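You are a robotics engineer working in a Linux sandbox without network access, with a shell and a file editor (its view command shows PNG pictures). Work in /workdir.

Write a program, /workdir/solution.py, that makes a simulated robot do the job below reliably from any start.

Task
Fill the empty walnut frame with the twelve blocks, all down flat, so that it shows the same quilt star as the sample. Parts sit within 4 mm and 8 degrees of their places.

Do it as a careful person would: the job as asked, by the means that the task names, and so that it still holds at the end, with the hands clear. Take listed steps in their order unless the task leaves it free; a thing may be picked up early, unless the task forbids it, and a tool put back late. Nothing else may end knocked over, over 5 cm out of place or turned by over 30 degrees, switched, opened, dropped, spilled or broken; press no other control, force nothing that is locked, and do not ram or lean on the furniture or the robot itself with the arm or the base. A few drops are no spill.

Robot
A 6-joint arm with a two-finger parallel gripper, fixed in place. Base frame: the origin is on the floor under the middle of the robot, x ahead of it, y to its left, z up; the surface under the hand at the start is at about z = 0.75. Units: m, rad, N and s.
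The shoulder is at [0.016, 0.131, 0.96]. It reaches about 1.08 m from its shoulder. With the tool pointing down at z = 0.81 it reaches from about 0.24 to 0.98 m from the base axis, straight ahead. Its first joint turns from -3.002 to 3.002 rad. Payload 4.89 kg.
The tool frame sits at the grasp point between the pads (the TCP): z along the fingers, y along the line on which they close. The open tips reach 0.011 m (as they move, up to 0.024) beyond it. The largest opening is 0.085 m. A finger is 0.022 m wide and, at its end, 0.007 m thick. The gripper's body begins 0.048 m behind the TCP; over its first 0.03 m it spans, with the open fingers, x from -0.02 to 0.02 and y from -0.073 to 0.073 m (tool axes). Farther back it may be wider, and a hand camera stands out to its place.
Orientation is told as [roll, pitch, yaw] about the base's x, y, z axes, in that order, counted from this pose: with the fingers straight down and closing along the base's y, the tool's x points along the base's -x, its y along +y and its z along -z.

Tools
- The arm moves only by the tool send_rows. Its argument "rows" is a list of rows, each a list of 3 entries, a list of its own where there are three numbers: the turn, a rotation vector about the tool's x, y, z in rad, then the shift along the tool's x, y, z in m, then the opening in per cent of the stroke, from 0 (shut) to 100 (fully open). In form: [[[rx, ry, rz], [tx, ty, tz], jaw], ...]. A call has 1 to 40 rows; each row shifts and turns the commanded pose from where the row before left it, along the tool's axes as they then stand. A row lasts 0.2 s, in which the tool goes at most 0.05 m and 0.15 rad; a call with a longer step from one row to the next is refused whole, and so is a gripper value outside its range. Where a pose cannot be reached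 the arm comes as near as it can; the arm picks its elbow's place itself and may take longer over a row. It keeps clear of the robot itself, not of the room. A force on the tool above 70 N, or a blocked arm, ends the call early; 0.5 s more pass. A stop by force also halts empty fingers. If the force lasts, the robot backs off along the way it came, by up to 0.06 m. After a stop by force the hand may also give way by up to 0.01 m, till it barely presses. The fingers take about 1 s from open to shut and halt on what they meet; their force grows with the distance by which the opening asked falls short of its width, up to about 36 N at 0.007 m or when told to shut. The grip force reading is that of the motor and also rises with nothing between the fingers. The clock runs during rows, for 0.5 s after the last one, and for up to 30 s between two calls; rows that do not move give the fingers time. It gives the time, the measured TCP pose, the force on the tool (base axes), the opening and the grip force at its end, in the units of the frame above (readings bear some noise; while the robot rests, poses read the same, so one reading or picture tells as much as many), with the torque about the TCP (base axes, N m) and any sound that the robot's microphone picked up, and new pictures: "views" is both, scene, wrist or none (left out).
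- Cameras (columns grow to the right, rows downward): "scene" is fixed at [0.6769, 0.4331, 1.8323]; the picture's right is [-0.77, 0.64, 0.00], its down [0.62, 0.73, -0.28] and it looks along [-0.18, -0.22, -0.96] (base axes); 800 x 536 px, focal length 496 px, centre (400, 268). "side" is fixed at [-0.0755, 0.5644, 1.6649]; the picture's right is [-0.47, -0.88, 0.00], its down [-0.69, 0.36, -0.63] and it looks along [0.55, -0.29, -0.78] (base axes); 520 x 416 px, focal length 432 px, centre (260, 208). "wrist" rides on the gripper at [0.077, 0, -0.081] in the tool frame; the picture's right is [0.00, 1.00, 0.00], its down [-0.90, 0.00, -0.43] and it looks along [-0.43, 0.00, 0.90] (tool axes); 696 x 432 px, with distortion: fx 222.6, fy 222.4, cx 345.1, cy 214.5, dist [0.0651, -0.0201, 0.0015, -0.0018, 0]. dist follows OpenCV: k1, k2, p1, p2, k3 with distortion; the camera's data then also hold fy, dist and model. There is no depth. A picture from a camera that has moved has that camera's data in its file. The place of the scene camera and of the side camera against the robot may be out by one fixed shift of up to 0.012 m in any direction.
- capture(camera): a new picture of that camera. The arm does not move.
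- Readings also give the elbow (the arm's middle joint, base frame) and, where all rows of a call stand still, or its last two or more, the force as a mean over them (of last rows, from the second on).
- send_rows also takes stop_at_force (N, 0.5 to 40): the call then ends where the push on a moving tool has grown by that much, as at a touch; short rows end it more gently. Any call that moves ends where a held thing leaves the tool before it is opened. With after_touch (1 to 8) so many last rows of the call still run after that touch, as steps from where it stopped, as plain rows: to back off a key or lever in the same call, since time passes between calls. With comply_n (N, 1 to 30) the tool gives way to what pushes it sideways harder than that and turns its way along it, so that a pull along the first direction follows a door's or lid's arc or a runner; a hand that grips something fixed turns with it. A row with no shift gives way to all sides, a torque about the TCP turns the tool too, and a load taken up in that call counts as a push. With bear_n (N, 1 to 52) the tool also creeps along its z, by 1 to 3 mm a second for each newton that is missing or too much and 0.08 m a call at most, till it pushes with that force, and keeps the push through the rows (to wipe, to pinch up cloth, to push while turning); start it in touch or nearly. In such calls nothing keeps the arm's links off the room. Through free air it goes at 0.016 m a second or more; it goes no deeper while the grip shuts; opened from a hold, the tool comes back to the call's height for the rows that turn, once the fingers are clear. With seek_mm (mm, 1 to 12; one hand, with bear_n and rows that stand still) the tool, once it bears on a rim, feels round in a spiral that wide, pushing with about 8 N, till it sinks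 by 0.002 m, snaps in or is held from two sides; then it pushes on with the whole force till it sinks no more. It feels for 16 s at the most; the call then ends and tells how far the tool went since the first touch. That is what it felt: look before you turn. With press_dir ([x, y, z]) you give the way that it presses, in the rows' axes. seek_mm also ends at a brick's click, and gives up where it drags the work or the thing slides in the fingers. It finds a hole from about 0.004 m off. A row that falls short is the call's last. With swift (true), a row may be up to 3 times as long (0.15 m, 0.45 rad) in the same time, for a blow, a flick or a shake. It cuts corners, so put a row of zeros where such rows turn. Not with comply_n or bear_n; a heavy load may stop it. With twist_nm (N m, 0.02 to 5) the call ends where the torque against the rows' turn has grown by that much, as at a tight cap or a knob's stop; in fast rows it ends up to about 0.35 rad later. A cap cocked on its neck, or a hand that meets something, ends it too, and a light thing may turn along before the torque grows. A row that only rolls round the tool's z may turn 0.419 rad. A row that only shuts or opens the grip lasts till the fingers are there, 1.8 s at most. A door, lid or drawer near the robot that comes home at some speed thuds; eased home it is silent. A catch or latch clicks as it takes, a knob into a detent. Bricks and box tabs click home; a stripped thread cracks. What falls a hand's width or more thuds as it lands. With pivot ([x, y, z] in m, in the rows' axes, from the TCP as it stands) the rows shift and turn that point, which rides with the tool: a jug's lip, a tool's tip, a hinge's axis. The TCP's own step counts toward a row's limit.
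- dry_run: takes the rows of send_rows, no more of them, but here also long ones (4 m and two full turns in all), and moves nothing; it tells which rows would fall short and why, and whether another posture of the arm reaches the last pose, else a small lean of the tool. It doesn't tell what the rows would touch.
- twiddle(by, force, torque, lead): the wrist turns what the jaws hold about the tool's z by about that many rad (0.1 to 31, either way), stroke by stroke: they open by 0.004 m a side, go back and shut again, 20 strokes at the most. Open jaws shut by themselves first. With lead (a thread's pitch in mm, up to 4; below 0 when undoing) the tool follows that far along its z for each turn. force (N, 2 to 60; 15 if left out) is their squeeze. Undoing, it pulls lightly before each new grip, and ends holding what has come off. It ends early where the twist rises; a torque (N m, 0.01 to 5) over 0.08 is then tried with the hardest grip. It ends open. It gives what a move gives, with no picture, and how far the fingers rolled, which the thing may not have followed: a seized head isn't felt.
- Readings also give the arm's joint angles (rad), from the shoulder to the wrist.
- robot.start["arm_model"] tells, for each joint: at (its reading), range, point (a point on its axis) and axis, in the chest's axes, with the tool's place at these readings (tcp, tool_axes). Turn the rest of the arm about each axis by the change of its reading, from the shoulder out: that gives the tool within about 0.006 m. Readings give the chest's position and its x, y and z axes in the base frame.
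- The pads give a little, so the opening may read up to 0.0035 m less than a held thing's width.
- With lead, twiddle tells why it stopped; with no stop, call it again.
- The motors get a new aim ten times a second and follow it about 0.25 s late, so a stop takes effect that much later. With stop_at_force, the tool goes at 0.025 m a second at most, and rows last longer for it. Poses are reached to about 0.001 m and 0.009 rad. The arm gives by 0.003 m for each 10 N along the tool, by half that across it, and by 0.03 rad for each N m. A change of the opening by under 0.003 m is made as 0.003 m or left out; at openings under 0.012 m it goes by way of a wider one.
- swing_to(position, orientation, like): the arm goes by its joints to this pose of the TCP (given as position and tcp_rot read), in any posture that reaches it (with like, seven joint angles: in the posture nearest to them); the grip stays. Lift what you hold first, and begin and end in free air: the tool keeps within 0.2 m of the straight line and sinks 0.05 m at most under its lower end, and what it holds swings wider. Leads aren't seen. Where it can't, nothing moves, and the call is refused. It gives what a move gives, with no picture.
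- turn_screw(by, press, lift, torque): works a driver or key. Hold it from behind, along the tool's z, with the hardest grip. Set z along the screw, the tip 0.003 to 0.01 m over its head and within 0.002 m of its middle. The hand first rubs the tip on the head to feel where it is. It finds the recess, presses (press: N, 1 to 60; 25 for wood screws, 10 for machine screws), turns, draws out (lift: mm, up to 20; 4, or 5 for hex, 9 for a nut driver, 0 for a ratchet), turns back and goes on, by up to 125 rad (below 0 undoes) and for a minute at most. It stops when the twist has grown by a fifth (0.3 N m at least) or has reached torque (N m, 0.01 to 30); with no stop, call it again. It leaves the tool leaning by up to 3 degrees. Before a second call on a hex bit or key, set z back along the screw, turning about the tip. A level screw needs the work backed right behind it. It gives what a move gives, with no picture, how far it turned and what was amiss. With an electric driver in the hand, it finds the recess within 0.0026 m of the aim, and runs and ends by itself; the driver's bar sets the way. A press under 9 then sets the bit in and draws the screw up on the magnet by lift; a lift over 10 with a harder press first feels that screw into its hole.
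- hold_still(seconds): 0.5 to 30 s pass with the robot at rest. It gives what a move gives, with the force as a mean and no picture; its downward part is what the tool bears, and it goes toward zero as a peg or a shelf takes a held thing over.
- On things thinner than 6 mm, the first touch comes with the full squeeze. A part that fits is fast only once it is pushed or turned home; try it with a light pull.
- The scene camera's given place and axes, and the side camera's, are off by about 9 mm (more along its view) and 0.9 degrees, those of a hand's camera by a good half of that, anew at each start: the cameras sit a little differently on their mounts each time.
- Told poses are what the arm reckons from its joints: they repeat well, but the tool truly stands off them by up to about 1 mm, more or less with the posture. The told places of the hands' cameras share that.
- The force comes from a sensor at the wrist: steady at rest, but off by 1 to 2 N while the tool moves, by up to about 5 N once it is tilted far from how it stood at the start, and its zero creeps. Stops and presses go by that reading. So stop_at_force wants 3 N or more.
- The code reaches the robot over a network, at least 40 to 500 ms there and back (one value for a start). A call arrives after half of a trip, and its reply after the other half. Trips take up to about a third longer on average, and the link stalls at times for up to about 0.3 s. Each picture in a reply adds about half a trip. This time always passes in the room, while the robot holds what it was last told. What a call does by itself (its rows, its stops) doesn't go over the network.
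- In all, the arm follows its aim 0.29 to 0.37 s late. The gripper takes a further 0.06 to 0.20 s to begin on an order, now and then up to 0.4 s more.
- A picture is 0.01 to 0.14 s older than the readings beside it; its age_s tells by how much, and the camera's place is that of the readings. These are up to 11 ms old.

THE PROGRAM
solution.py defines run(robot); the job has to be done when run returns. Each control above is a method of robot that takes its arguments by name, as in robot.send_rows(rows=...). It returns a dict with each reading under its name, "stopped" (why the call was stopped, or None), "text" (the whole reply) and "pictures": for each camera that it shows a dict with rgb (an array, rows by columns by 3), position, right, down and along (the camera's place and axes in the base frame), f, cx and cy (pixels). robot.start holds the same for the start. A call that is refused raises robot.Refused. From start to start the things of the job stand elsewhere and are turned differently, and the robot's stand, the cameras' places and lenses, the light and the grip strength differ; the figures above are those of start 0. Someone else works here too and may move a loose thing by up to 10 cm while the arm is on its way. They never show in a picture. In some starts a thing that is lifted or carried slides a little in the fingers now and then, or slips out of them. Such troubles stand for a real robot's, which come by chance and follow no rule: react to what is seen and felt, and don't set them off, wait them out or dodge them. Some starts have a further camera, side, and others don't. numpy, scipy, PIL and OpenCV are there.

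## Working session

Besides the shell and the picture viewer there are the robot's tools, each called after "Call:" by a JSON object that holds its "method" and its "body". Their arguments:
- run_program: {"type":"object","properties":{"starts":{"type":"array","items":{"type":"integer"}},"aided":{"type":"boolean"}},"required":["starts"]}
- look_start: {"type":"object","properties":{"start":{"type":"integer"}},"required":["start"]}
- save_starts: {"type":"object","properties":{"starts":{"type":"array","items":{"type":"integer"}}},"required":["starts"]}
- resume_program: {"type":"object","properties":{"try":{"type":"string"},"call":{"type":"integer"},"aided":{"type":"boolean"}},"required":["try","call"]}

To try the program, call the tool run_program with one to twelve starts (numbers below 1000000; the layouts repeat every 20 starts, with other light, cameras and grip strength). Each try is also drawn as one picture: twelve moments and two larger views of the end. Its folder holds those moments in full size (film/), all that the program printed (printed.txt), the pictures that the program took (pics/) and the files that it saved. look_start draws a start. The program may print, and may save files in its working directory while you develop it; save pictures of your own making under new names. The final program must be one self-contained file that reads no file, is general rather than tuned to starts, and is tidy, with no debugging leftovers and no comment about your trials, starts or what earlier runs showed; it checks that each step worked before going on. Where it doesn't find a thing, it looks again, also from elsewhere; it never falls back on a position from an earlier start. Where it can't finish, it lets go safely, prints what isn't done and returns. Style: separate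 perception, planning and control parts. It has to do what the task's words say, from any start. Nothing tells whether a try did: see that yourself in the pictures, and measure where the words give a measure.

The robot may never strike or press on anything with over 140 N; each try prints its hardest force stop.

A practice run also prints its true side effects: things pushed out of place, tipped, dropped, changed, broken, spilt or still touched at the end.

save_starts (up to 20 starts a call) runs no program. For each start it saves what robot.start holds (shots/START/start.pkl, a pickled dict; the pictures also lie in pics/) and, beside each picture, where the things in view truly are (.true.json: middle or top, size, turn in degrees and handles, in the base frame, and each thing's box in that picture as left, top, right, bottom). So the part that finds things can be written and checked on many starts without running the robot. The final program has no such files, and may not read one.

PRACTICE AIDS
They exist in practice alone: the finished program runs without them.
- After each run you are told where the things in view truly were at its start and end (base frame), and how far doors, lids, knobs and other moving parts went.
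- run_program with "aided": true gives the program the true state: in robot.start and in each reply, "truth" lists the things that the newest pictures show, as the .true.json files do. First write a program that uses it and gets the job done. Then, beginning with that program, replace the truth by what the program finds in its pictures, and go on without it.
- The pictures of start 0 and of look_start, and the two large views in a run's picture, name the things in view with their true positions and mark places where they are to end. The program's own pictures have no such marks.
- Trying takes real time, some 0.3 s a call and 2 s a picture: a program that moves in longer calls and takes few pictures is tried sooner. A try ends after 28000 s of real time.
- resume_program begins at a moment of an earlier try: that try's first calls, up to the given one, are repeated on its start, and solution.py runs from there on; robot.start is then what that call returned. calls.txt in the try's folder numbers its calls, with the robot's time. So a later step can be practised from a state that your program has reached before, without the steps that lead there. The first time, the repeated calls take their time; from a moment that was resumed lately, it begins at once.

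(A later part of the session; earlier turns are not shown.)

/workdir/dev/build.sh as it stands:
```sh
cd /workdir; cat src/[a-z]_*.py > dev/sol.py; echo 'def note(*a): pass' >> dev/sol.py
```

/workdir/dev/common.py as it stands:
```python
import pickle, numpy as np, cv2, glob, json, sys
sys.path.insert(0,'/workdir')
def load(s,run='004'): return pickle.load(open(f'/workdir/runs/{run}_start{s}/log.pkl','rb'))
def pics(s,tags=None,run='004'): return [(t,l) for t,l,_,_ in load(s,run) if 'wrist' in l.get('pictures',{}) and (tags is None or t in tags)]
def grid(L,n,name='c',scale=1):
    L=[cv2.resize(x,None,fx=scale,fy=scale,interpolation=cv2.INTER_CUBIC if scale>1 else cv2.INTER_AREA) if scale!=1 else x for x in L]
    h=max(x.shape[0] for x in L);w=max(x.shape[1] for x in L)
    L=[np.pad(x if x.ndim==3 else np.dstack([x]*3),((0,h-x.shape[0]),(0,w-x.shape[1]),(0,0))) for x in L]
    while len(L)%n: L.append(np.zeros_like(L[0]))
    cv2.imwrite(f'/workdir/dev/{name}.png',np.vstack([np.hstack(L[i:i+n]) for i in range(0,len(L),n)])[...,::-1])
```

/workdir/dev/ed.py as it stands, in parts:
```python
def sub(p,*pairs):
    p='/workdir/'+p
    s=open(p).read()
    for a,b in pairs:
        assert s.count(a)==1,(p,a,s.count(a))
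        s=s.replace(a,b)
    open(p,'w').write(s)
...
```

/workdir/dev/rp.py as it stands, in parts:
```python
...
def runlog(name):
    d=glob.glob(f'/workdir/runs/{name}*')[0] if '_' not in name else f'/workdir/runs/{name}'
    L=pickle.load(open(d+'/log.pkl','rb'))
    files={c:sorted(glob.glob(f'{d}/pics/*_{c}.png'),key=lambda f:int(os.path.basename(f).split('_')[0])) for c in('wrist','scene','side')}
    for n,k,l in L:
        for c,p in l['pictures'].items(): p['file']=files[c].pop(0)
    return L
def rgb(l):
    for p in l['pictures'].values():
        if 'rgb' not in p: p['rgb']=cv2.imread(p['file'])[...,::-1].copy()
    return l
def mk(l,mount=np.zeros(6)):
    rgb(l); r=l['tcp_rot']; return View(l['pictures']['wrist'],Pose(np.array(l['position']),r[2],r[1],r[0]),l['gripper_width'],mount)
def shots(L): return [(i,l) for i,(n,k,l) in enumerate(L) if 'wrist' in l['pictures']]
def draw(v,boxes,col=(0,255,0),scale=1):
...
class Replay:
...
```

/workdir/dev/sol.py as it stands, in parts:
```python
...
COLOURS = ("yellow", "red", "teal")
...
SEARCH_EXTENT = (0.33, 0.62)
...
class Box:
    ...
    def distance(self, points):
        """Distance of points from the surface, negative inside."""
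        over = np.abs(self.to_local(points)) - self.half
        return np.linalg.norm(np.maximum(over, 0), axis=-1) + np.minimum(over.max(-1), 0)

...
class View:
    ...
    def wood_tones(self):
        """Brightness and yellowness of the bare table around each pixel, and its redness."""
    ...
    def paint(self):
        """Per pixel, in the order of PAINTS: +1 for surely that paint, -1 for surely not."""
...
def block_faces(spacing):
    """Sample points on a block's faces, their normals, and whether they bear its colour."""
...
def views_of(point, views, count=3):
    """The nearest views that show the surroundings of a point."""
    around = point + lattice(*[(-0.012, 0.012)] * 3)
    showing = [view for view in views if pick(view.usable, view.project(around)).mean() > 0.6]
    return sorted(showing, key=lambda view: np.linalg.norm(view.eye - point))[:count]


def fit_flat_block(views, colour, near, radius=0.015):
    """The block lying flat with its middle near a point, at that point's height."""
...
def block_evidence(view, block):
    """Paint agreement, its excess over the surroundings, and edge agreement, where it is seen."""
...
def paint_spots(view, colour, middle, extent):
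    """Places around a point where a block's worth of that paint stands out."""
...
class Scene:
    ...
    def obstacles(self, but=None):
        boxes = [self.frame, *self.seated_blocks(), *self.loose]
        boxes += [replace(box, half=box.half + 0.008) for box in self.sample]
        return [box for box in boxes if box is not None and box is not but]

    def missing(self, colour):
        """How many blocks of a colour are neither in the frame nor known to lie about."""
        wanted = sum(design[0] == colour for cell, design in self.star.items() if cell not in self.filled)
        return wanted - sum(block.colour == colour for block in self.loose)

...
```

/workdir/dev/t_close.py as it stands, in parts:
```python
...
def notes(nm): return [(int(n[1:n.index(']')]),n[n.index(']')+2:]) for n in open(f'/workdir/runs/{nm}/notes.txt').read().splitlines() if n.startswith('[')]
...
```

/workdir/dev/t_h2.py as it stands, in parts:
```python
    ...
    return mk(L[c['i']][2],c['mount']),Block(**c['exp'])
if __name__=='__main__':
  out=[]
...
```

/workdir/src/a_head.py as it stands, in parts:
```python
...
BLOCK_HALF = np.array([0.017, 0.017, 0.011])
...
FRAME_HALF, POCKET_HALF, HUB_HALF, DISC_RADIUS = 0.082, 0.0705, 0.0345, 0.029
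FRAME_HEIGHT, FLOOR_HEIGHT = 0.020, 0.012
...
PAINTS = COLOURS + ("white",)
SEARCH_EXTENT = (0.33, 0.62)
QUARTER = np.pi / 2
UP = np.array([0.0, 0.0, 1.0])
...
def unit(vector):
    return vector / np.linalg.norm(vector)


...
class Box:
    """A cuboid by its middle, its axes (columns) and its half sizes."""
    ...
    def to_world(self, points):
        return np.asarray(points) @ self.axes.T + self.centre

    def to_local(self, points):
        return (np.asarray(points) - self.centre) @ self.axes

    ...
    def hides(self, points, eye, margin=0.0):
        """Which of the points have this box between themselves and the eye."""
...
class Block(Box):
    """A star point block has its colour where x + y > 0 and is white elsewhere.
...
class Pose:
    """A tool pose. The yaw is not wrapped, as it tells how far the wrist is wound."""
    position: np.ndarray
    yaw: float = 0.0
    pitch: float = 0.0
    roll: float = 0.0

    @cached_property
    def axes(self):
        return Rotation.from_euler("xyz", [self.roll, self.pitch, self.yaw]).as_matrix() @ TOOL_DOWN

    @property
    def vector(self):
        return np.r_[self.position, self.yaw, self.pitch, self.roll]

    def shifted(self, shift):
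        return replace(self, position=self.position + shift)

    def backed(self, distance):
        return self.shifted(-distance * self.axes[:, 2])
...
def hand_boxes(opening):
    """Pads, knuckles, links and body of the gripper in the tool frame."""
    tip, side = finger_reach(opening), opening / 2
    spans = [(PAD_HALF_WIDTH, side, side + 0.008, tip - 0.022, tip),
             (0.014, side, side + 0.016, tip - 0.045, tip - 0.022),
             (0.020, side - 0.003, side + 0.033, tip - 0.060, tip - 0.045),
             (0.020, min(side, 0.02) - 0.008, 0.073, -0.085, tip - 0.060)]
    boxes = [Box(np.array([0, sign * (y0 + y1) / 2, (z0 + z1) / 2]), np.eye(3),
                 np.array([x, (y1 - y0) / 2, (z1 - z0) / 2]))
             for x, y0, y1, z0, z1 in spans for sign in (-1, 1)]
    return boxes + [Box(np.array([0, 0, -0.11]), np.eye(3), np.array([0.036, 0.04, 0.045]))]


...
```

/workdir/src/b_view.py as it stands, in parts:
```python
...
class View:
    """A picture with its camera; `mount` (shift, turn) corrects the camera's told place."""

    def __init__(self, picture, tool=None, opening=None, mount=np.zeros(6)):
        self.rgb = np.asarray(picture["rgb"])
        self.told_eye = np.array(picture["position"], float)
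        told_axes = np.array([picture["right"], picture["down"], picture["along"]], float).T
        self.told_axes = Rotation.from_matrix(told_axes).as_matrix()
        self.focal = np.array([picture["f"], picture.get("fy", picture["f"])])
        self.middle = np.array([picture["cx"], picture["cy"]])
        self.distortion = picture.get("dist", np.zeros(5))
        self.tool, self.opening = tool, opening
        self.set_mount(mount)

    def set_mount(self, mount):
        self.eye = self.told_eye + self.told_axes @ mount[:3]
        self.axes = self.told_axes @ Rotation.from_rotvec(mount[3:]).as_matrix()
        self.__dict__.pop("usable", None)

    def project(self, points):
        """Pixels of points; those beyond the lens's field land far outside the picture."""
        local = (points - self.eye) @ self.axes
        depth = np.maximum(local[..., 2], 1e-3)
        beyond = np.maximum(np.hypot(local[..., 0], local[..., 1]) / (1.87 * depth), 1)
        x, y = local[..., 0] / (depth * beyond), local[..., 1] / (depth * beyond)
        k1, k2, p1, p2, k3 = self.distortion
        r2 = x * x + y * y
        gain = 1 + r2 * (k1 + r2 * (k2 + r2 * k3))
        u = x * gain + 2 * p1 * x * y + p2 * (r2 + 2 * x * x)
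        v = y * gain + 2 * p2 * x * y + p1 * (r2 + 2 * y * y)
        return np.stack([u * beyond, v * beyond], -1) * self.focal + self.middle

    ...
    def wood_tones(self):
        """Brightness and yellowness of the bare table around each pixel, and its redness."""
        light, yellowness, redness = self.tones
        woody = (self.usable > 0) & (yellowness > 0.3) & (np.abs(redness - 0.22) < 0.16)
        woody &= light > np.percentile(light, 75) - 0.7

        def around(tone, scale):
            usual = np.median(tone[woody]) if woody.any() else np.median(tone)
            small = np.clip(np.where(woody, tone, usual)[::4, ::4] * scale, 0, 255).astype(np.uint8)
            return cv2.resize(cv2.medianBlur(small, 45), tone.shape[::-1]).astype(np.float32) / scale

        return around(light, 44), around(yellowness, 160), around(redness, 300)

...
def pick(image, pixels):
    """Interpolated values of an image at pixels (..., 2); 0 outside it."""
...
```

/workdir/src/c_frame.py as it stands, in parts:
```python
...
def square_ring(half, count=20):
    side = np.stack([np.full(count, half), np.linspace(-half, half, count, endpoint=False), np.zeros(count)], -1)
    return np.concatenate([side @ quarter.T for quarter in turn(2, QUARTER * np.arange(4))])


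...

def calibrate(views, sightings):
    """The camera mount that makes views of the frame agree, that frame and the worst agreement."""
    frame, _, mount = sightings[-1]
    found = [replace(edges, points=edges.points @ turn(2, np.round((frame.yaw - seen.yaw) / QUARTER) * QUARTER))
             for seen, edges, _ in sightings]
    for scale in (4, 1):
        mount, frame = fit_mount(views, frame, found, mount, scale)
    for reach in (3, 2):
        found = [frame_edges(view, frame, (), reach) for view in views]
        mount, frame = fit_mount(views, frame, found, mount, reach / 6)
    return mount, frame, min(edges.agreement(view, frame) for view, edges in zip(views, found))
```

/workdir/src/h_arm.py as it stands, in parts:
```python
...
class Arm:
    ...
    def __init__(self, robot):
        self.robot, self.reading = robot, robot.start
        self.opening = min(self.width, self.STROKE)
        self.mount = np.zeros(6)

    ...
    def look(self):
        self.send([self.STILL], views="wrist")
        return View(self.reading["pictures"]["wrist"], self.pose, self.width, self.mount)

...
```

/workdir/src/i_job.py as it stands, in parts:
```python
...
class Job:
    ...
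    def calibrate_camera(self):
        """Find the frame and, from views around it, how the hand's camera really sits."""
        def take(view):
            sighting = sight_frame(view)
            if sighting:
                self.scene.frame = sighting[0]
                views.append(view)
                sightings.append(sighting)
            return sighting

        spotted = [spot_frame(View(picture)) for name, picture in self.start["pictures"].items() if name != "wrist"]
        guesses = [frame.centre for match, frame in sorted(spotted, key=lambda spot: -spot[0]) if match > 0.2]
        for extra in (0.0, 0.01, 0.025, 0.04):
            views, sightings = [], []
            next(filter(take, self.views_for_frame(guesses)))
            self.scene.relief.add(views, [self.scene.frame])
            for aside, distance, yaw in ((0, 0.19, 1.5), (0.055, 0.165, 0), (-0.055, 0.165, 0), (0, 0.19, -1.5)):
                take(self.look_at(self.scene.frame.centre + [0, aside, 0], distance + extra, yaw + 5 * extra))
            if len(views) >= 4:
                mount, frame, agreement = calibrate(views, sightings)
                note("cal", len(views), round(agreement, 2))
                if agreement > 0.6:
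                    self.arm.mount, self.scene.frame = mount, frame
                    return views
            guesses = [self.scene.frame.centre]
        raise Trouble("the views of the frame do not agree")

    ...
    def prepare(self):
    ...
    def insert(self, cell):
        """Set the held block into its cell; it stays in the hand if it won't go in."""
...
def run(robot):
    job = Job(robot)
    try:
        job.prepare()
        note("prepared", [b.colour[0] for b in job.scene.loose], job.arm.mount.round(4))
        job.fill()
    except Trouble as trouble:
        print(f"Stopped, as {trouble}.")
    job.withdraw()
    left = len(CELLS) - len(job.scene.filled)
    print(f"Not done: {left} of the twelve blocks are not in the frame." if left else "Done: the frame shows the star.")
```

```bash
cd /workdir && cat dev/ed.py && python3 - <<'E'
import sys; sys.path.insert(0,'dev')
from ed import *
sub('src/b_view.py',
('''    """A picture with its camera; `mount` (shift, turn) corrects the camera's told place."""

    def __init__(self, picture, tool=None, opening=None, mount=np.zeros(6)):''',
'''    """A picture with its camera.

    `mount` (shift, turn) corrects the camera's told place, `gains` take out its colour cast.
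    """

    def __init__(self, picture, tool=None, opening=None, mount=np.zeros(6), gains=np.ones(3)):'''),
('''        self.set_mount(mount)

''','''        self.set_mount(mount)
        self.set_gains(gains)

'''),
('''    def project(self, points):''','''    def set_gains(self, gains):
        self.image = (self.rgb * gains).astype(np.float32)
        for derived in ("tones", "wood_tones", "paint", "warm", "bare", "grain"):
            self.__dict__.pop(derived, None)

    def project(self, points):'''),
('''    @cached_property
    def image(self):
        return self.rgb.astype(np.float32)

''',''),
('np.abs(redness - 0.22) < 0.16','np.abs(redness - 0.23) < 0.15'),
)
sub('src/a_head.py',('SEARCH_EXTENT =','WOOD_HUE = np.array([1.13, 0.885, 0.47])\nSEARCH_EXTENT ='))
sub('src/c_frame.py',('''def calibrate(views, sightings):''','''def balance_colours(views, frame):
    """Set and return the gains that give the bare table round the frame its hue in neutral light."""
    around = frame.to_world(np.concatenate([square_ring(FRAME_HALF + gap) for gap in (0.02, 0.035, 0.05)]))
    colours = []
    for view in views:
        pixels = view.project(around - FRAME_HEIGHT / 2 * UP)
        colours.append(pick(view.rgb, pixels)[pick(view.usable, pixels) > 0.99])
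    gains = WOOD_HUE / np.maximum(np.median(np.concatenate(colours), axis=0), 1)
    gains /= np.sqrt(gains[0] * gains[1])
    for view in views:
        view.set_gains(gains)
    return gains


def calibrate(views, sightings):'''))
sub('src/h_arm.py',('self.mount = np.zeros(6)','self.mount, self.gains = np.zeros(6), np.ones(3)'),('self.width, self.mount)','self.width, self.mount, self.gains)'))
sub('src/i_job.py',('''                sightings.append(sighting)
''','''                sightings.append(sighting)
                self.arm.gains = balance_colours(views, self.scene.frame)
'''),('how the hand\'s camera really sits."""','how the hand\'s camera sits and how it tints."""'),
('job.arm.mount.round(4))','job.arm.mount.round(4), job.arm.gains.round(2))'))
E
cd dev; cat > t_prep.py <<'E'
from rp import *
for nm in sys.argv[1:]:
    L=runlog(nm); R=Replay(L); notes=[]
    sol.note=lambda *a:notes.append(a)
    J=Job(R)
    try: J.prepare()
    except (StopIteration,KeyError,RuntimeError,Trouble) as e: print('ended',repr(e))
    print(nm,R.i,''.join(b.colour[0] for b in J.scene.loose),J.arm.gains.round(2),[n[2] for n in notes if n[0]=='cal'],flush=True)
E
python3 t_prep.py 013_start64 013_start68 010_start49 013_start62 013_start66
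```

```text
def sub(p,*pairs):
    p='/workdir/'+p
    s=open(p).read()
    for a,b in pairs:
        assert s.count(a)==1,(p,a,s.count(a))
        s=s.replace(a,b)
    open(p,'w').write(s)
def between(p,a,b,new):
    p='/workdir/'+p
    s=open(p).read(); i=s.index(a); j=s.index(b,i) if b else len(s)
    open(p,'w').write(s[:i]+new+s[j:])
ended KeyError('wrist')
013_start64 22  [0.9  1.11 1.23] [np.float64(0.89)]
013_start68 23 yyyyrrrrtttt [1.05 0.95 0.84] [np.float64(0.97)]
ended KeyError('wrist')
010_start49 22  [0.94 1.06 1.15] [np.float64(0.94)]
013_start62 23 yyyyrrrtttt [1.   1.   0.94] [np.float64(0.88)]
013_start66 23 yyyyrrrrtttt [0.96 1.05 1.04] [np.float64(0.74)]
```

```bash
cd /workdir/dev && grep -h " cal " ../runs/01[0-3]*/notes.txt | awk '{printf "%s ", $4}'; echo; cat > t_prep.py <<'E'
from rp import *
class Loose:
    class Refused(Exception): pass
    def __init__(s,L): s.S=[l for i,l in shots(L)][1:]; s.start=rgb(L[0][2]); s.i=0
    def send_rows(s,**k):
        l=rgb(s.S[s.i])
        if k.get('views'): s.i+=1
        return l
def prep(nm):
    L=runlog(nm); R=Loose(L); notes=[]
    sol.note=lambda *a:notes.append(a)
    J=Job(R); J.head_for=lambda goal:True
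    try: J.prepare()
    except (IndexError,Trouble) as e: print('ended',repr(e))
    return J,R,notes
if __name__=='__main__':
  for nm in sys.argv[1:]:
    J,R,notes=prep(nm)
    print(nm,R.i,''.join(b.colour[0] for b in J.scene.loose),J.arm.gains.round(2),[round(float(n[2]),2) for n in notes if n[0]=='cal'],flush=True)
E
time python3 t_prep.py $(cd ../runs; ls -d 01[0-3]*)
```

```text
0.97 0.88 0.98 0.97 0.94 0.87 0.95 0.88 0.87 0.85 0.92 0.17 0.85 0.97 0.88 1.0 0.42 0.28 0.42 0.41 0.92 0.97 0.98 0.91 0.93 0.96 0.99 0.88 0.96 0.89 0.92 0.74 0.99 0.97 
010_start41 11 yyyrrrrtttt [1.   1.   0.98] [0.97]
010_start46 11 yyyyrrrrtttt [0.99 1.01 1.03] [0.88]
010_start47 11 yyyyrrrrtttt [1.01 0.99 0.94] [0.98]
010_start48 11 yyyyrrrrtttt [1.   1.   0.99] [0.97]
010_start49 11 yyyyrrrrtttt [0.94 1.06 1.15] [0.94]
010_start50 11 yyyyrrrrtttt [1.   1.   0.93] [0.87]
011_start40 11 yyyyrrrrtttt [0.99 1.01 1.06] [0.95]
011_start42 11 yyyyrrrtttt [1. 1. 1.] [0.88]
011_start43 11 yyyyrrrrtttt [0.98 1.02 1.05] [0.87]
011_start44 11 yyyyrrrrtttt [1.04 0.96 0.9 ] [0.85]
011_start45 11 yyyyrrrrtttt [1.03 0.97 0.86] [0.92]
011_start51 16 yyyyrrrrtttt [0.99 1.01 0.96] [0.02, 0.85]
011_start52 11 yyyyrrrrtttt [0.98 1.02 1.05] [0.97]
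012_start53 11 yyyyrrrrtttt [0.98 1.02 1.03] [0.88]
012_start54 11 yyyyrrrrtttt [0.97 1.03 1.07] [1.0]
ended Trouble("the sample can't be read")
012_start55 17  [0.99 1.01 1.02] [0.95]
012_start56 11 yyyyrrrrtttt [1.   1.   1.05] [0.92]
012_start57 11 yyyyrrrrtttt [1.02 0.98 0.99] [0.97]
012_start58 11 yyyyrrrrtttt [0.98 1.02 1.08] [0.97]
012_start59 11 yyyyrrrrtttt [0.99 1.01 1.03] [0.91]
013_start55 11 yyyyrrrrtttt [0.99 1.01 1.02] [0.93]
013_start60 11 yyyyrrrrtttt [1. 1. 1.] [0.96]
013_start61 11 yyyyrrrrtttt [1.02 0.98 0.95] [0.99]
013_start62 11 yyyyrrrtttt [1.   1.   0.94] [0.88]
013_start63 11 yyyyrrrrtttt [1.   1.   0.96] [0.96]
013_start64 11 yyyyrrtttt [0.9  1.11 1.23] [0.89]
Still running in the background as job /tmp/bash_jobs.1000/80d1d2211b12 (pid 6977).
```

```bash
cd /workdir/dev && sleep 60; cat /tmp/bash_jobs.1000/80d1d2211b12/stdout | tail -4; cat > t_miss.py <<'E'
from t_prep import *
out=[]
for nm in sys.argv[1:]:
    V=[]
    f=Job.note_flat_blocks
    def hook(s,views): V[:]=views; return f(s,views)
    Job.note_flat_blocks=hook
    J,R,notes=prep(nm); Job.note_flat_blocks=f
    lay=int(nm.split('start')[1])%20
    T={}
    for s in range(1000+lay,1160,20)[:1]:
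        pass
    # truth of this start is not saved: find the blocks missed by lowering thresholds
    for col in COLOURS:
        if J.scene.missing(col)<=0: continue
        spots=[sp for v in V for sp in paint_spots(v,col,J.scene.frame.centre,SEARCH_EXTENT)]
        tried=[];res=[]
        for c,p in sorted(spots,key=lambda s:-s[0]):
            p=np.r_[p[:2],.761]
            if any(np.linalg.norm(p-o)<.018 for o in tried) or any(b.distance(p)<.006 for b in J.scene.obstacles()): continue
            tried.append(p); near=views_of(p,V)
            if not near: continue
            b=fit_flat_block(near,col,p); e=np.array([block_evidence(v,b) for v in near]); m=e.mean(0)
            res.append((m[1]+2*m[2],b,near,e,c))
        for sc,b,near,e,c in sorted(res,key=lambda r:-r[0])[:J.scene.missing(col)]:
            print(nm,col,b.centre.round(3),round(sc,2),round(c,2),e.round(2).tolist())
            for k in range(3):
                if k>=len(near): out+= [np.zeros((10,10,3),np.uint8)]*2; continue
                v=near[k]; u,w=v.project(b.centre).astype(int)
                im=np.pad(draw(v,[b],scale=4),((200,200),(200,200),(0,0)))[w*4:w*4+400,u*4:u*4+400][60:340,60:340]
                pm=np.pad(((v.paint[...,[1,3,0]]+1)*127).astype(np.uint8),((50,50),(50,50),(0,0)))[w+15:w+85,u+15:u+85]
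                out+=[im,cv2.resize(pm,(280,280),interpolation=0)]
grid(out,6)
E
python3 t_miss.py 013_start64 013_start62 010_start41
```

```text
013_start64 11 yyyyrrtttt [0.9  1.11 1.23] [0.89]
013_start65 11 yyyyrrrrtttt [0.99 1.01 0.99] [0.92]
013_start66 11 yyyyrrrrtttt [0.96 1.05 1.04] [0.74]
013_start67 11 yyyrrrrtttt [1.   1.   1.01] [0.99]
013_start64 red [0.787 0.596 0.761] 2.56 0.67 [[0.33, 1.55, 0.66], [0.2, 1.42, 0.62], [-0.0, 0.96, 0.6]]
013_start64 red [0.824 0.027 0.761] 1.83 0.66 [[0.46, 1.52, 0.54], [0.38, 1.39, 0.55], [-0.86, 0.16, 0.13]]
013_start62 red [0.815 0.049 0.761] 1.99 0.63 [[0.6, 1.68, 0.59], [0.4, 1.53, 0.59], [-0.84, 0.1, 0.16]]
010_start41 yellow [0.656 0.543 0.761] 2.47 0.54 [[0.94, 1.73, 0.58], [1.0, 1.25, 0.5], [0.7, 1.45, 0.41]]
```

View /workdir/dev/c.png

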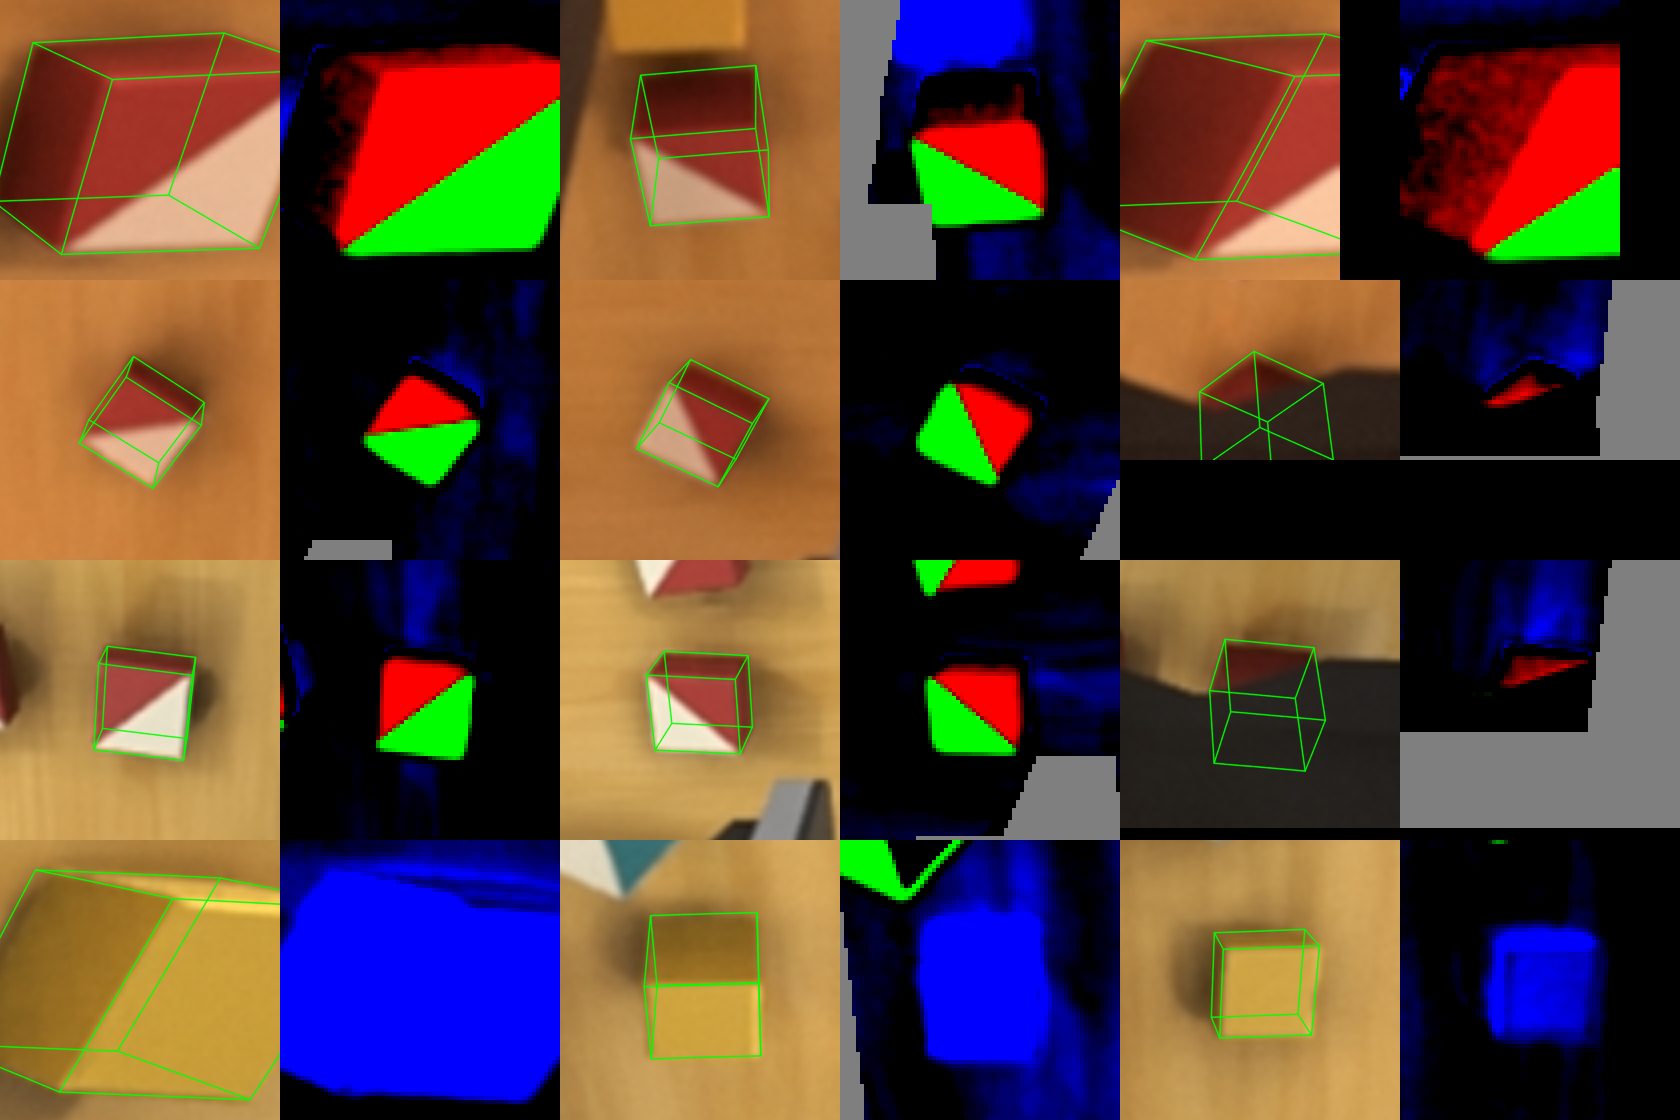

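```bash
cd /workdir/dev && ls *.py *.pkl | tr '\n' ' '; cat > t_mask.py <<'E'
from rp import *
out=[]
for nm,idx in (('013_start64',(13,15)),('013_start62',(13,)),('013_start55',(13,)),('013_start66',(13,)),('011_start51',(13,))):
    L=runlog(nm); S=shots(L)
    for i in idx:
        l=[l for j,l in S if j>=i][0]; v=mk(l)
        im=v.rgb.copy(); e=cv2.morphologyEx(v.usable,cv2.MORPH_GRADIENT,np.ones((2,2)))>0; im[e]=(0,255,0); out.append(im)
grid(out,2,scale=1.1)
E
python3 t_mask.py
```

```text
calls.py col.py common.py crop.py ed.py mont.py mounts.pkl rect.py rp.py sh.py sol.py summ.py t1.py t2.py t3.py t4.py t5.py t6.py t_blocks.py t_cal.py t_cal2.py t_cal3.py t_cal4.py t_cast.py t_cast2.py t_cast3.py t_close.py t_dims.py t_free.py t_h2.py t_h3.py t_h4.py t_hcases.py t_held.py t_hstat.py t_miss.py t_paint.py t_plan.py t_prep.py t_q.py t_q2.py t_rel.py t_replay.py t_room.py t_s2.py t_s3.py t_s4.py t_sample.py z_dev.py z_drop.py 
```

View /workdir/dev/c.png

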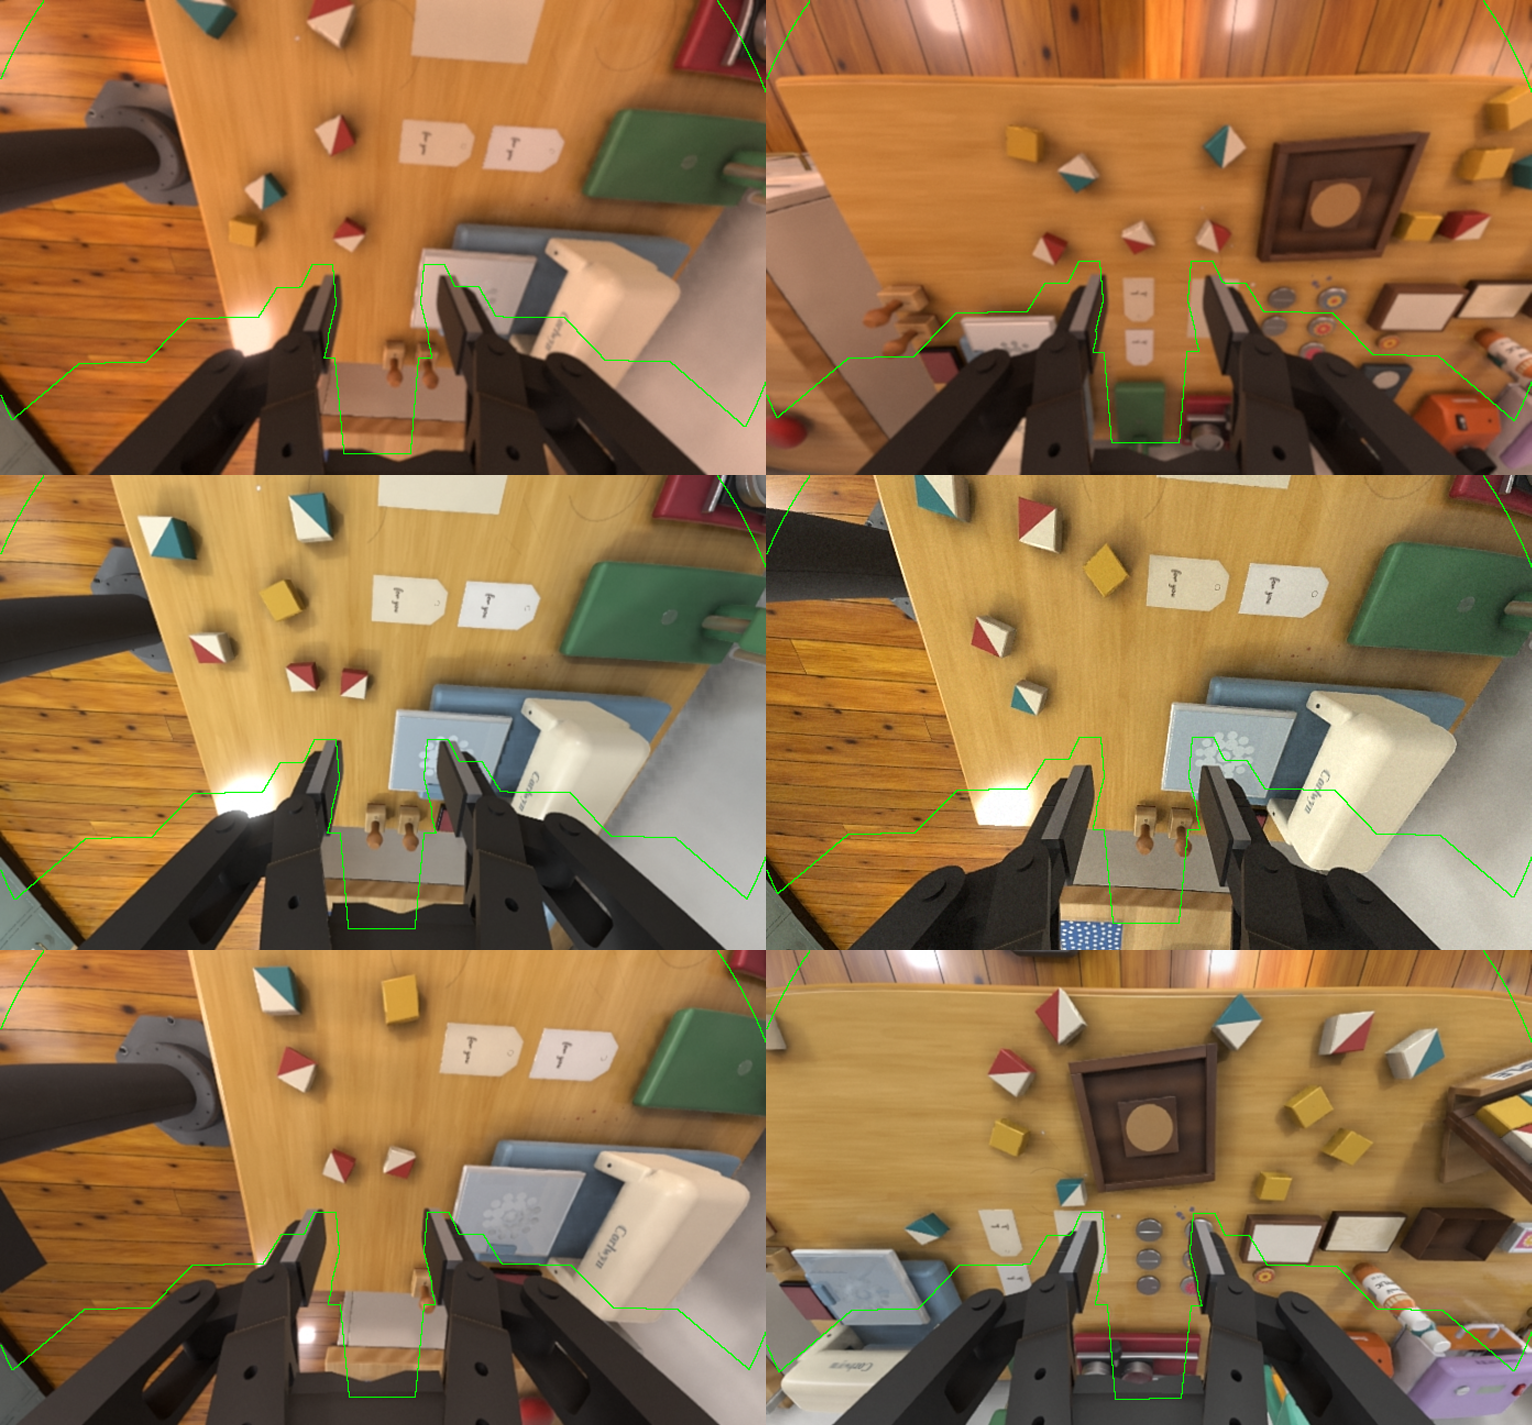

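```bash
cd /workdir && python3 - <<'E'
import sys; sys.path.insert(0,'dev')
from ed import *
sub('src/a_head.py',('''    return boxes + [Box(np.array([0, 0, -0.11]), np.eye(3), np.array([0.036, 0.04, 0.045]))]''',
'''    return boxes + [Box(np.array([0, 0, -0.06]), np.eye(3), np.array([0.02, 0.02, 0.012])),
                    Box(np.array([0, 0, -0.11]), np.eye(3), np.array([0.036, 0.04, 0.045]))]'''),
('"""Pads, knuckles, links and body of the gripper in the tool frame."""','"""Pads, knuckles, links, palm and body of the gripper in the tool frame."""'))
E
cd dev; cat > t_red.py <<'E'
from t_prep import *
D={}
for nm in sys.argv[1:]:
    V=[]
    f=Job.note_flat_blocks
    def hook(s,views): V[:]=views; return f(s,views)
    Job.note_flat_blocks=hook
    J,R,notes=prep(nm); Job.note_flat_blocks=f
    print(nm,''.join(b.colour[0] for b in J.scene.loose),flush=True)
    pickle.dump(dict(views=[(v.told_eye) for v in V],mount=J.arm.mount,gains=J.arm.gains,frame=vars(J.scene.frame),loose=[vars(b) for b in J.scene.loose],sample=[vars(b) for b in J.scene.sample]),open(f'prep_{nm}.pkl','wb'))
E
(python3 t_red.py 013_start64 013_start62 010_start49 013_start68 011_start40 &
python3 t_red.py 013_start66 010_start41 013_start67 011_start45 012_start53; wait)
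cat > t_red2.py <<'E'
from rp import *
cols={'red':(255,0,0),'walnut':(140,90,40),'teal':(0,200,200),'yellow':(255,255,0),'white':(255,255,255),'wood':(0,160,0)}
out=[]
for f in sorted(glob.glob('prep_*.pkl')):
    nm=f[5:-4]; P=pickle.load(open(f,'rb')); L=runlog(nm); S=[l for i,l in shots(L)][1:10]
    fr=Box(**P['frame']); loose=[Block(**b) for b in P['loose']]
    im=np.zeros((400,330,3),np.uint8); D={k:[] for k in cols}
    for l in S:
        v=mk(l,P['mount']); v.set_gains(P['gains'])
        li,ye,re=v.tones; F=np.dstack([li-v.wood_tones[0],re-v.wood_tones[2],ye-re/2,v.paint[...,1]]).astype(np.float32)
        def add(k,pts,skip=None):
            px=v.project(pts); ok=pick(v.usable,px)>.99
            for b in loose+[fr]:
                if b is not skip: ok&=~b.hides(pts,v.eye,.002)
            D[k].append(pick(F,px)[ok])
        for b in loose:
            if np.linalg.norm(b.centre-v.eye)>.4: continue
            p,n,c=block_faces(.0043); inner=(np.abs(p)<BLOCK_HALF-.003).sum(1)==2; s=unit(b.to_local(v.eye)); ok=inner&(n@s>.25)&(np.abs(p[:,0]+p[:,1])>.005)
            add(b.colour,b.to_world(p[ok&c]),b)
            if b.colour!='yellow': add('white',b.to_world(p[ok&~c]),b)
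            add('wood',b.to_world(square_ring(.024,5))*[1,1,0]+.75*UP)
        add('walnut',fr.to_world(square_ring(.076)+.01*UP),fr); add('walnut',fr.to_world(square_ring(.052)+.002*UP),fr)
    for k in ('wood','yellow','white','teal','walnut','red'):
        d=np.concatenate(D[k]); x=np.clip((d[:,1]+.3)*200,0,329).astype(int); y=np.clip((1.3-d[:,2])*250,0,399).astype(int); im[y,x]=cols[k]
    for g in (.2,.4): im[int((1.3-g)*250),::4]=128
    for g in (0,.3,.6,1.0): im[::4,int((g+.3)*200)]=128
    cv2.putText(im,nm[-2:],(5,25),0,.8,(255,255,255),2); out.append(im)
    print(nm,{k:np.concatenate(D[k])[:,3].mean().round(2).item() for k in ('red','walnut','wood')})
grid(out,5)
E
python3 t_red2.py
```

```text
013_start66 yyyyrrrrtttt
013_start64 yyyyrrrtttt
010_start41 yyyrrrrtttt
013_start62 yyyyrrrrtttt
013_start67 yyyrrrrtttt
010_start49 yyyyrrrrtttt
013_start68 yyyyrrrrtttt
011_start45 yyyyrrrrtttt
011_start40 yyyyrrrrtttt
012_start53 yyyyrrrrtttt
010_start41 {'red': 0.27000001072883606, 'walnut': -0.9900000095367432, 'wood': -1.0}
010_start49 {'red': 0.15000000596046448, 'walnut': -1.0, 'wood': -1.0}
011_start40 {'red': 0.25, 'walnut': -1.0, 'wood': -1.0}
011_start45 {'red': 0.3799999952316284, 'walnut': -1.0, 'wood': -1.0}
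012_start53 {'red': 0.10000000149011612, 'walnut': -1.0, 'wood': -1.0}
013_start62 {'red': 0.07000000029802322, 'walnut': -1.0, 'wood': -1.0}
013_start64 {'red': 0.10000000149011612, 'walnut': -1.0, 'wood': -1.0}
013_start66 {'red': 0.4000000059604645, 'walnut': -1.0, 'wood': -1.0}
013_start67 {'red': 0.6399999856948853, 'walnut': -0.9900000095367432, 'wood': -1.0}
013_start68 {'red': 0.44999998807907104, 'walnut': -0.9900000095367432, 'wood': -1.0}
```

View /workdir/dev/c.png

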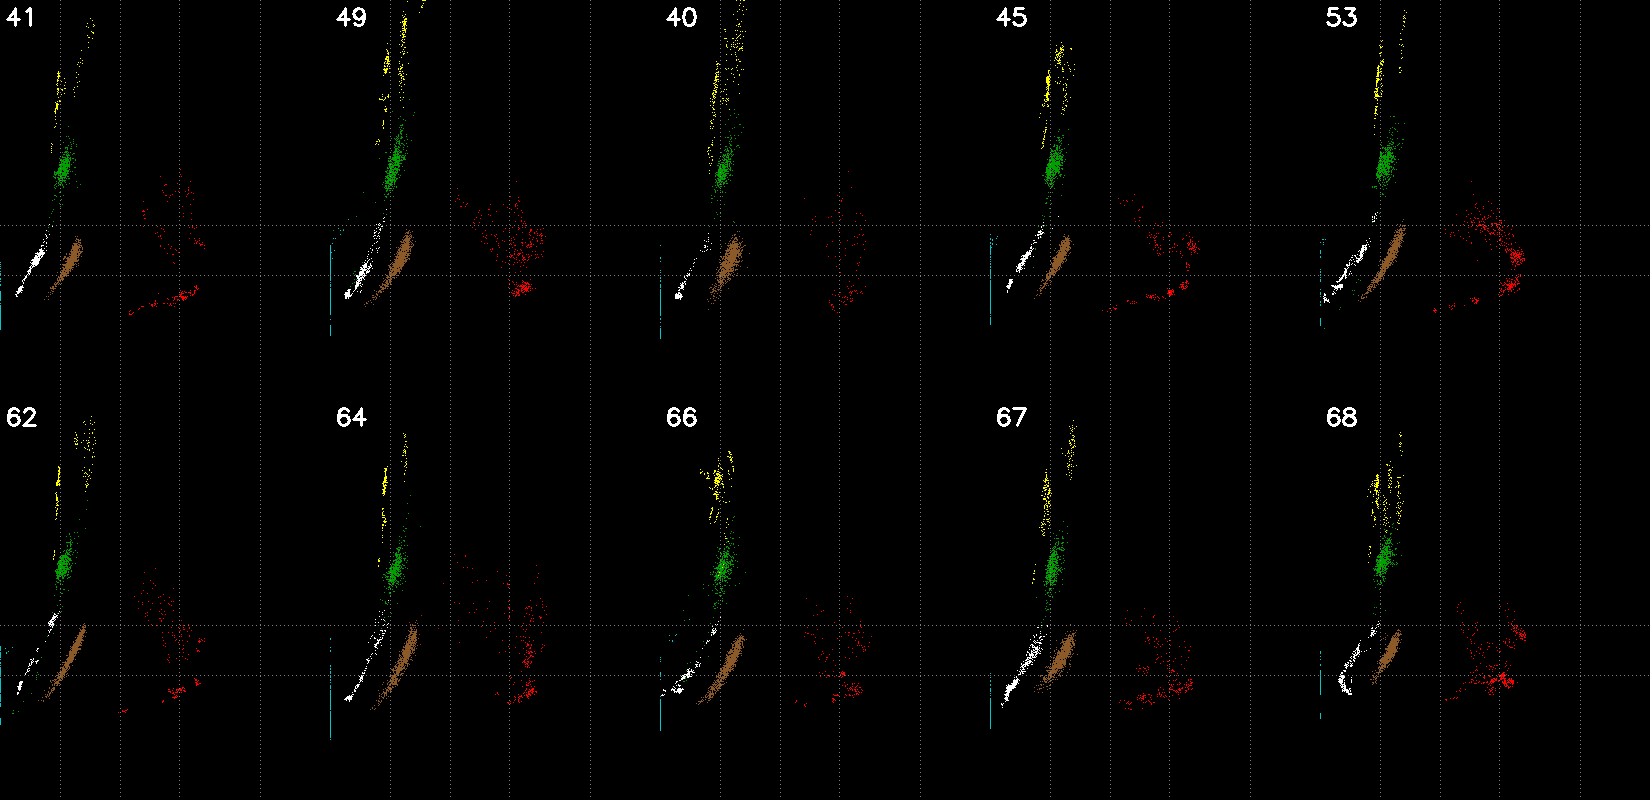

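```bash
cd /workdir/dev && cat t_free.py t_h2.py t_h4.py | head -120
```

```text
from rp import *
from t_close import *
import functools
def cases(args):
    for nm in runs(args):
        if not os.path.exists(f'/workdir/runs/{nm}/cases.pkl'): continue
        L=runlog(nm); m=mount_of(nm); S=shots(L)
        for i,eyes,colour,place,others,sample in pickle.load(open(f'/workdir/runs/{nm}/cases.pkl','rb')):
            ls=[[l for j,l in S if j<i and np.allclose(l['pictures']['wrist']['position'],e)][-1] for e in eyes]
            others=[Block(**b) for b in others]; sample=[Box(**b) for b in sample]
            T=[t for l in ls for t in l['truth'] if 'block' in t['name'] and ('corner' in t['name'])==(colour=='yellow') and all(np.linalg.norm(t['centre']-o.centre)>0.012 for o in others)]
            t=min(T,key=lambda t:np.linalg.norm(t['centre']-place))['centre'] if T else [9,9,9]
            yield f'{nm[2:].replace("_start","/")}:{i}',[mk(l,m) for l in ls],colour,place,others,sample,np.array(t)
            for l in ls: l['pictures']['wrist'].pop('rgb',0)
def tile(v,p,boxes,r0=0.05,size=200):
    c=v.project(p).astype(int).clip(0,[695,431]); r=int(np.clip(r0*222/np.linalg.norm(v.eye-p),20,150))
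    im=np.pad(draw(v,boxes,scale=2),((300,300),(300,300),(0,0)))[2*(c[1]+150-r):2*(c[1]+150+r),2*(c[0]+150-r):2*(c[0]+150+r)]
    return cv2.resize(im,(size,size),interpolation=cv2.INTER_AREA)
if __name__=='__main__':
    out=[]; sol.note=lambda *a: globals().__setitem__('last',a[3:])
    for nm,V,colour,place,others,sample,t in cases(sys.argv[1:]):
        t0=time.time(); b=find_block_near(V,colour,place,others,sample)
        err=None if b is None else ((b.centre-t)*1e3).round(1)
        bad=b is None or np.abs(err).max()>2.5
        print(nm,len(V),colour,'off',(np.abs(t-place)[:2].max()*1e3).round(),err,*last,round(time.time()-t0,1),'<<<' if bad else '')
        if bad and t[0]<2: out+=[tile(v,t,[b] if b else []) for v in V[:3]]
    if out: grid(out,6)
from rp import *
np.set_printoptions(suppress=True,linewidth=200)
def case(nm,i):
    L=runlog(nm); c=min(pickle.load(open(f'../runs/{nm}/held.pkl','rb')),key=lambda c:abs(c['i']-i))
    return mk(L[c['i']][2],c['mount']),Block(**c['exp'])
if __name__=='__main__':
  out=[]
  for a in sys.argv[1:]:
    nm,i=a.split(':'); v,e=case(os.path.basename(glob.glob('../runs/01*_start'+nm)[-1]),int(i)); b,slid=fit_held_block(v,e)
    print(a,slid,((b.centre-e.centre)@v.tool.axes*1e3).round(1),np.degrees(Rotation.from_matrix(b.axes@e.axes.T).as_rotvec()@v.tool.axes).round(1))
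    s=5; c=(v.project(e.centre)*s).astype(int)
    for im in (draw(v,[],scale=s),draw(v,[e],(0,255,0),s),draw(v,[b],(0,255,255),s)):
        out.append(im[c[1]-260:c[1]+260,c[0]-260:c[0]+260])
  grid(out,3)
from t_h3 import *
R=[]
for tag,v,e,true,h in cases(sys.argv[1:]):
    b,slid=fit_held_block(v,e)
    if b is None: print(tag,'NONE'); continue
    d=(b.centre-e.centre)*1e3; t=d@v.tool.axes
    rot=np.degrees(Rotation.from_matrix(b.axes@e.axes.T).as_rotvec()@v.tool.axes)[1]
    R.append((true,-d[2],t[0]-h[0],t[1]-h[1],rot))
    if slid or true>1 or -d[2]>0.9 or abs(t[0]-h[0])>1.2 or abs(rot)>1.5: print(tag,e.colour[0],slid,'true %.1f'%true,'old',h,'new',t.round(1),'down %.1f rot %.1f'%(-d[2],rot))
R=np.array(R); q=R[R[:,0]<1]; print(len(R),q.mean(0).round(2),q.std(0).round(2))
```

```bash
cd /workdir/dev && ls ../runs | tr '\n' ' '; cat t_close.py | head -30; (time python3 t_free.py 007 008 > free_old.txt) 2>&1 | tail -3; wc -l free_old.txt; grep -c '<<<' free_old.txt
```

```text
002_start0 003_start1 004_start12 004_start13 004_start15 004_start16 004_start18 004_start19 004_start2 004_start27 004_start28 004_start3 004_start4 004_start5 005_start0 006_start0 007_start1 007_start2 007_start3 007_start8 008_start12 008_start3 009_start18 009_start23 009_start5 010_start41 010_start46 010_start47 010_start48 010_start49 010_start50 011_start40 011_start42 011_start43 011_start44 011_start45 011_start51 011_start52 012_start53 012_start54 012_start55 012_start56 012_start57 012_start58 012_start59 013_start55 013_start60 013_start61 013_start62 013_start63 013_start64 013_start65 013_start66 013_start67 013_start68 from rp import *
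import re
np.set_printoptions(suppress=True,linewidth=200)
def runs(args): return [os.path.basename(d) for a in args for d in sorted(glob.glob(f'/workdir/runs/{a}*')) if os.path.exists(d+'/notes.txt') and 'prepared' in open(d+'/notes.txt').read()]
def notes(nm): return [(int(n[1:n.index(']')]),n[n.index(']')+2:]) for n in open(f'/workdir/runs/{nm}/notes.txt').read().splitlines() if n.startswith('[')]
def nums(s): return np.array([float(x) for x in re.findall(r'-?\d+\.\d*(?:e-?\d+)?',s)])
def mount_of(nm): return nums([n for i,n in notes(nm) if n.startswith('prepared')][0].split('] [')[-1])
if __name__=='__main__':
  for nm in runs(sys.argv[1:]):
    L=runlog(nm); m=mount_of(nm); o={}
    for i,n in notes(nm):
        if not n.startswith('plan'): continue
        c=n.split()[1]; p=nums(n)[:3]
        while i<len(L) and not L[i][2]['pictures']: i+=1
        if i>=len(L): continue
        l=L[i][2]; v=mk(l,m); b=fit_flat_block([v],c,p)
        T=[t for t in l['truth'] if 'block' in t['name']]; t=min(T,key=lambda t:np.linalg.norm(t['centre']-b.centre)); d=(b.centre-t['centre'])@v.tool.axes*1e3
        e=block_evidence(v,b); dy=np.degrees(wrap(b.yaw-np.radians(t['yaw']),QUARTER))
        if c=='yellow' or abs(d).max()>1.8 or abs(dy)>2 or not is_sure([v],b): print(nm,i,c,d.round(1),round(dy,1),e.round(2),is_sure([v],b),round(v.tool.pitch,2))
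        del l['pictures']['wrist']['rgb']
real	0m0.563s
user	0m0.685s
sys	0m0.075s
0 free_old.txt
0
```

```bash
cd /workdir/dev && ls ../runs/00*/cases.pkl; sed -i "s/def mount_of(nm): .*/def mount_of(nm): return nums([n for i,n in notes(nm) if n.startswith('prepared')][0].split('] [')[1])/" t_close.py; (time python3 t_free.py 009 > free_old.txt) 2>&1 | tail -3; wc -l free_old.txt; grep '<<<' free_old.txt; cat t_h3.py | head -30
```

```text
../runs/009_start18/cases.pkl
../runs/009_start23/cases.pkl
../runs/009_start5/cases.pkl
real	1m34.566s
user	1m56.145s
sys	0m1.498s
26 free_old.txt
9/18:214 3 yellow off 105.0 None [-0.04  0.01  1.  ] 0.71 0.7 [0.46 0.87 0.32] 3.7 <<<
9/23:167 3 yellow off 93.0 None [ 0.    0.05 -1.  ] 0.53 0.53 [0.24 0.69 0.32] 3.5 <<<
from rp import *
import re
np.set_printoptions(suppress=True,linewidth=200)
num=lambda s:[float(x) for x in re.findall(r'-?\d+\.\d*',s)]
def cases(pats):
  for d in sorted(sum([glob.glob(f'/workdir/runs/{a}*') for a in pats],[])):
    nm=os.path.basename(d); L=runlog(nm); C={c['i']+1:c for c in pickle.load(open(d+'/held.pkl','rb'))}
    h=None
    for n in open(d+'/notes.txt').read().splitlines():
        w=n.split()
        if len(w)<2 or n[0]!='[': continue
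        i=int(w[0][1:-1])
        if w[1]=='plan': h=None
        if w[1]=='held' and 'None' not in n and h is None: h=num(n.split(']',1)[1]); c=C[i]
        if w[1] in('floor','laid') and h and h!='x':
            f=num(n.split('[')[2 if w[1]=='floor' else 3].split(']')[0]); v=mk(L[c['i']][2],c['mount'])
            true=h[2]+f[2] if w[1]=='floor' else np.nan
            yield nm[9:]+':%d'%c['i'],v,Block(**c['exp']),true,h; h='x'
if __name__=='__main__':
  for tag,v,e,true,h in cases(sys.argv[1:]):
    y=v.tool.axes[:,1]; down=unit(y*y[2]-UP); B=np.column_stack([np.cross(y,down),y,down])
    def bf(r): return replace(e,centre=e.centre+B@r[:3])
    def score(rows): return block_match([v],e.colour,e.centre+rows@B.T,np.tile(e.axes,(len(rows),1,1)))
    def refine(row,firm):
        for reach in(3,2):
            E=held_edges(v,bf(row),reach); row=robust_fit(lambda p:E.weights*E.misses(v,bf(p)),row,0.5,firm)
        return row,np.sum(E.weights*np.exp(-(E.misses(v,bf(row))/0.7)**2))/len(E.points)
    s0=climb(score,np.zeros(3),(0.002,0.0004,0),5,30)[0]; a,fa=refine(s0,[50,100,1e5])
    s1=climb(score,a,(0.002,0.0003,0.003),6,50)[0]; b,fb=refine(s1,[50,100,50])
    print(tag,e.colour[0],'lean',round(np.degrees(np.arccos(min(1,-v.tool.axes[2,2])))),'true %.1f'%true,'old',h,'| fix',(a*1e3).round(1),round(fa,2),'| free',(b*1e3).round(1),round(fb,2),'climb',(s1*1e3).round(1), '***' if true>1 else '')
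```

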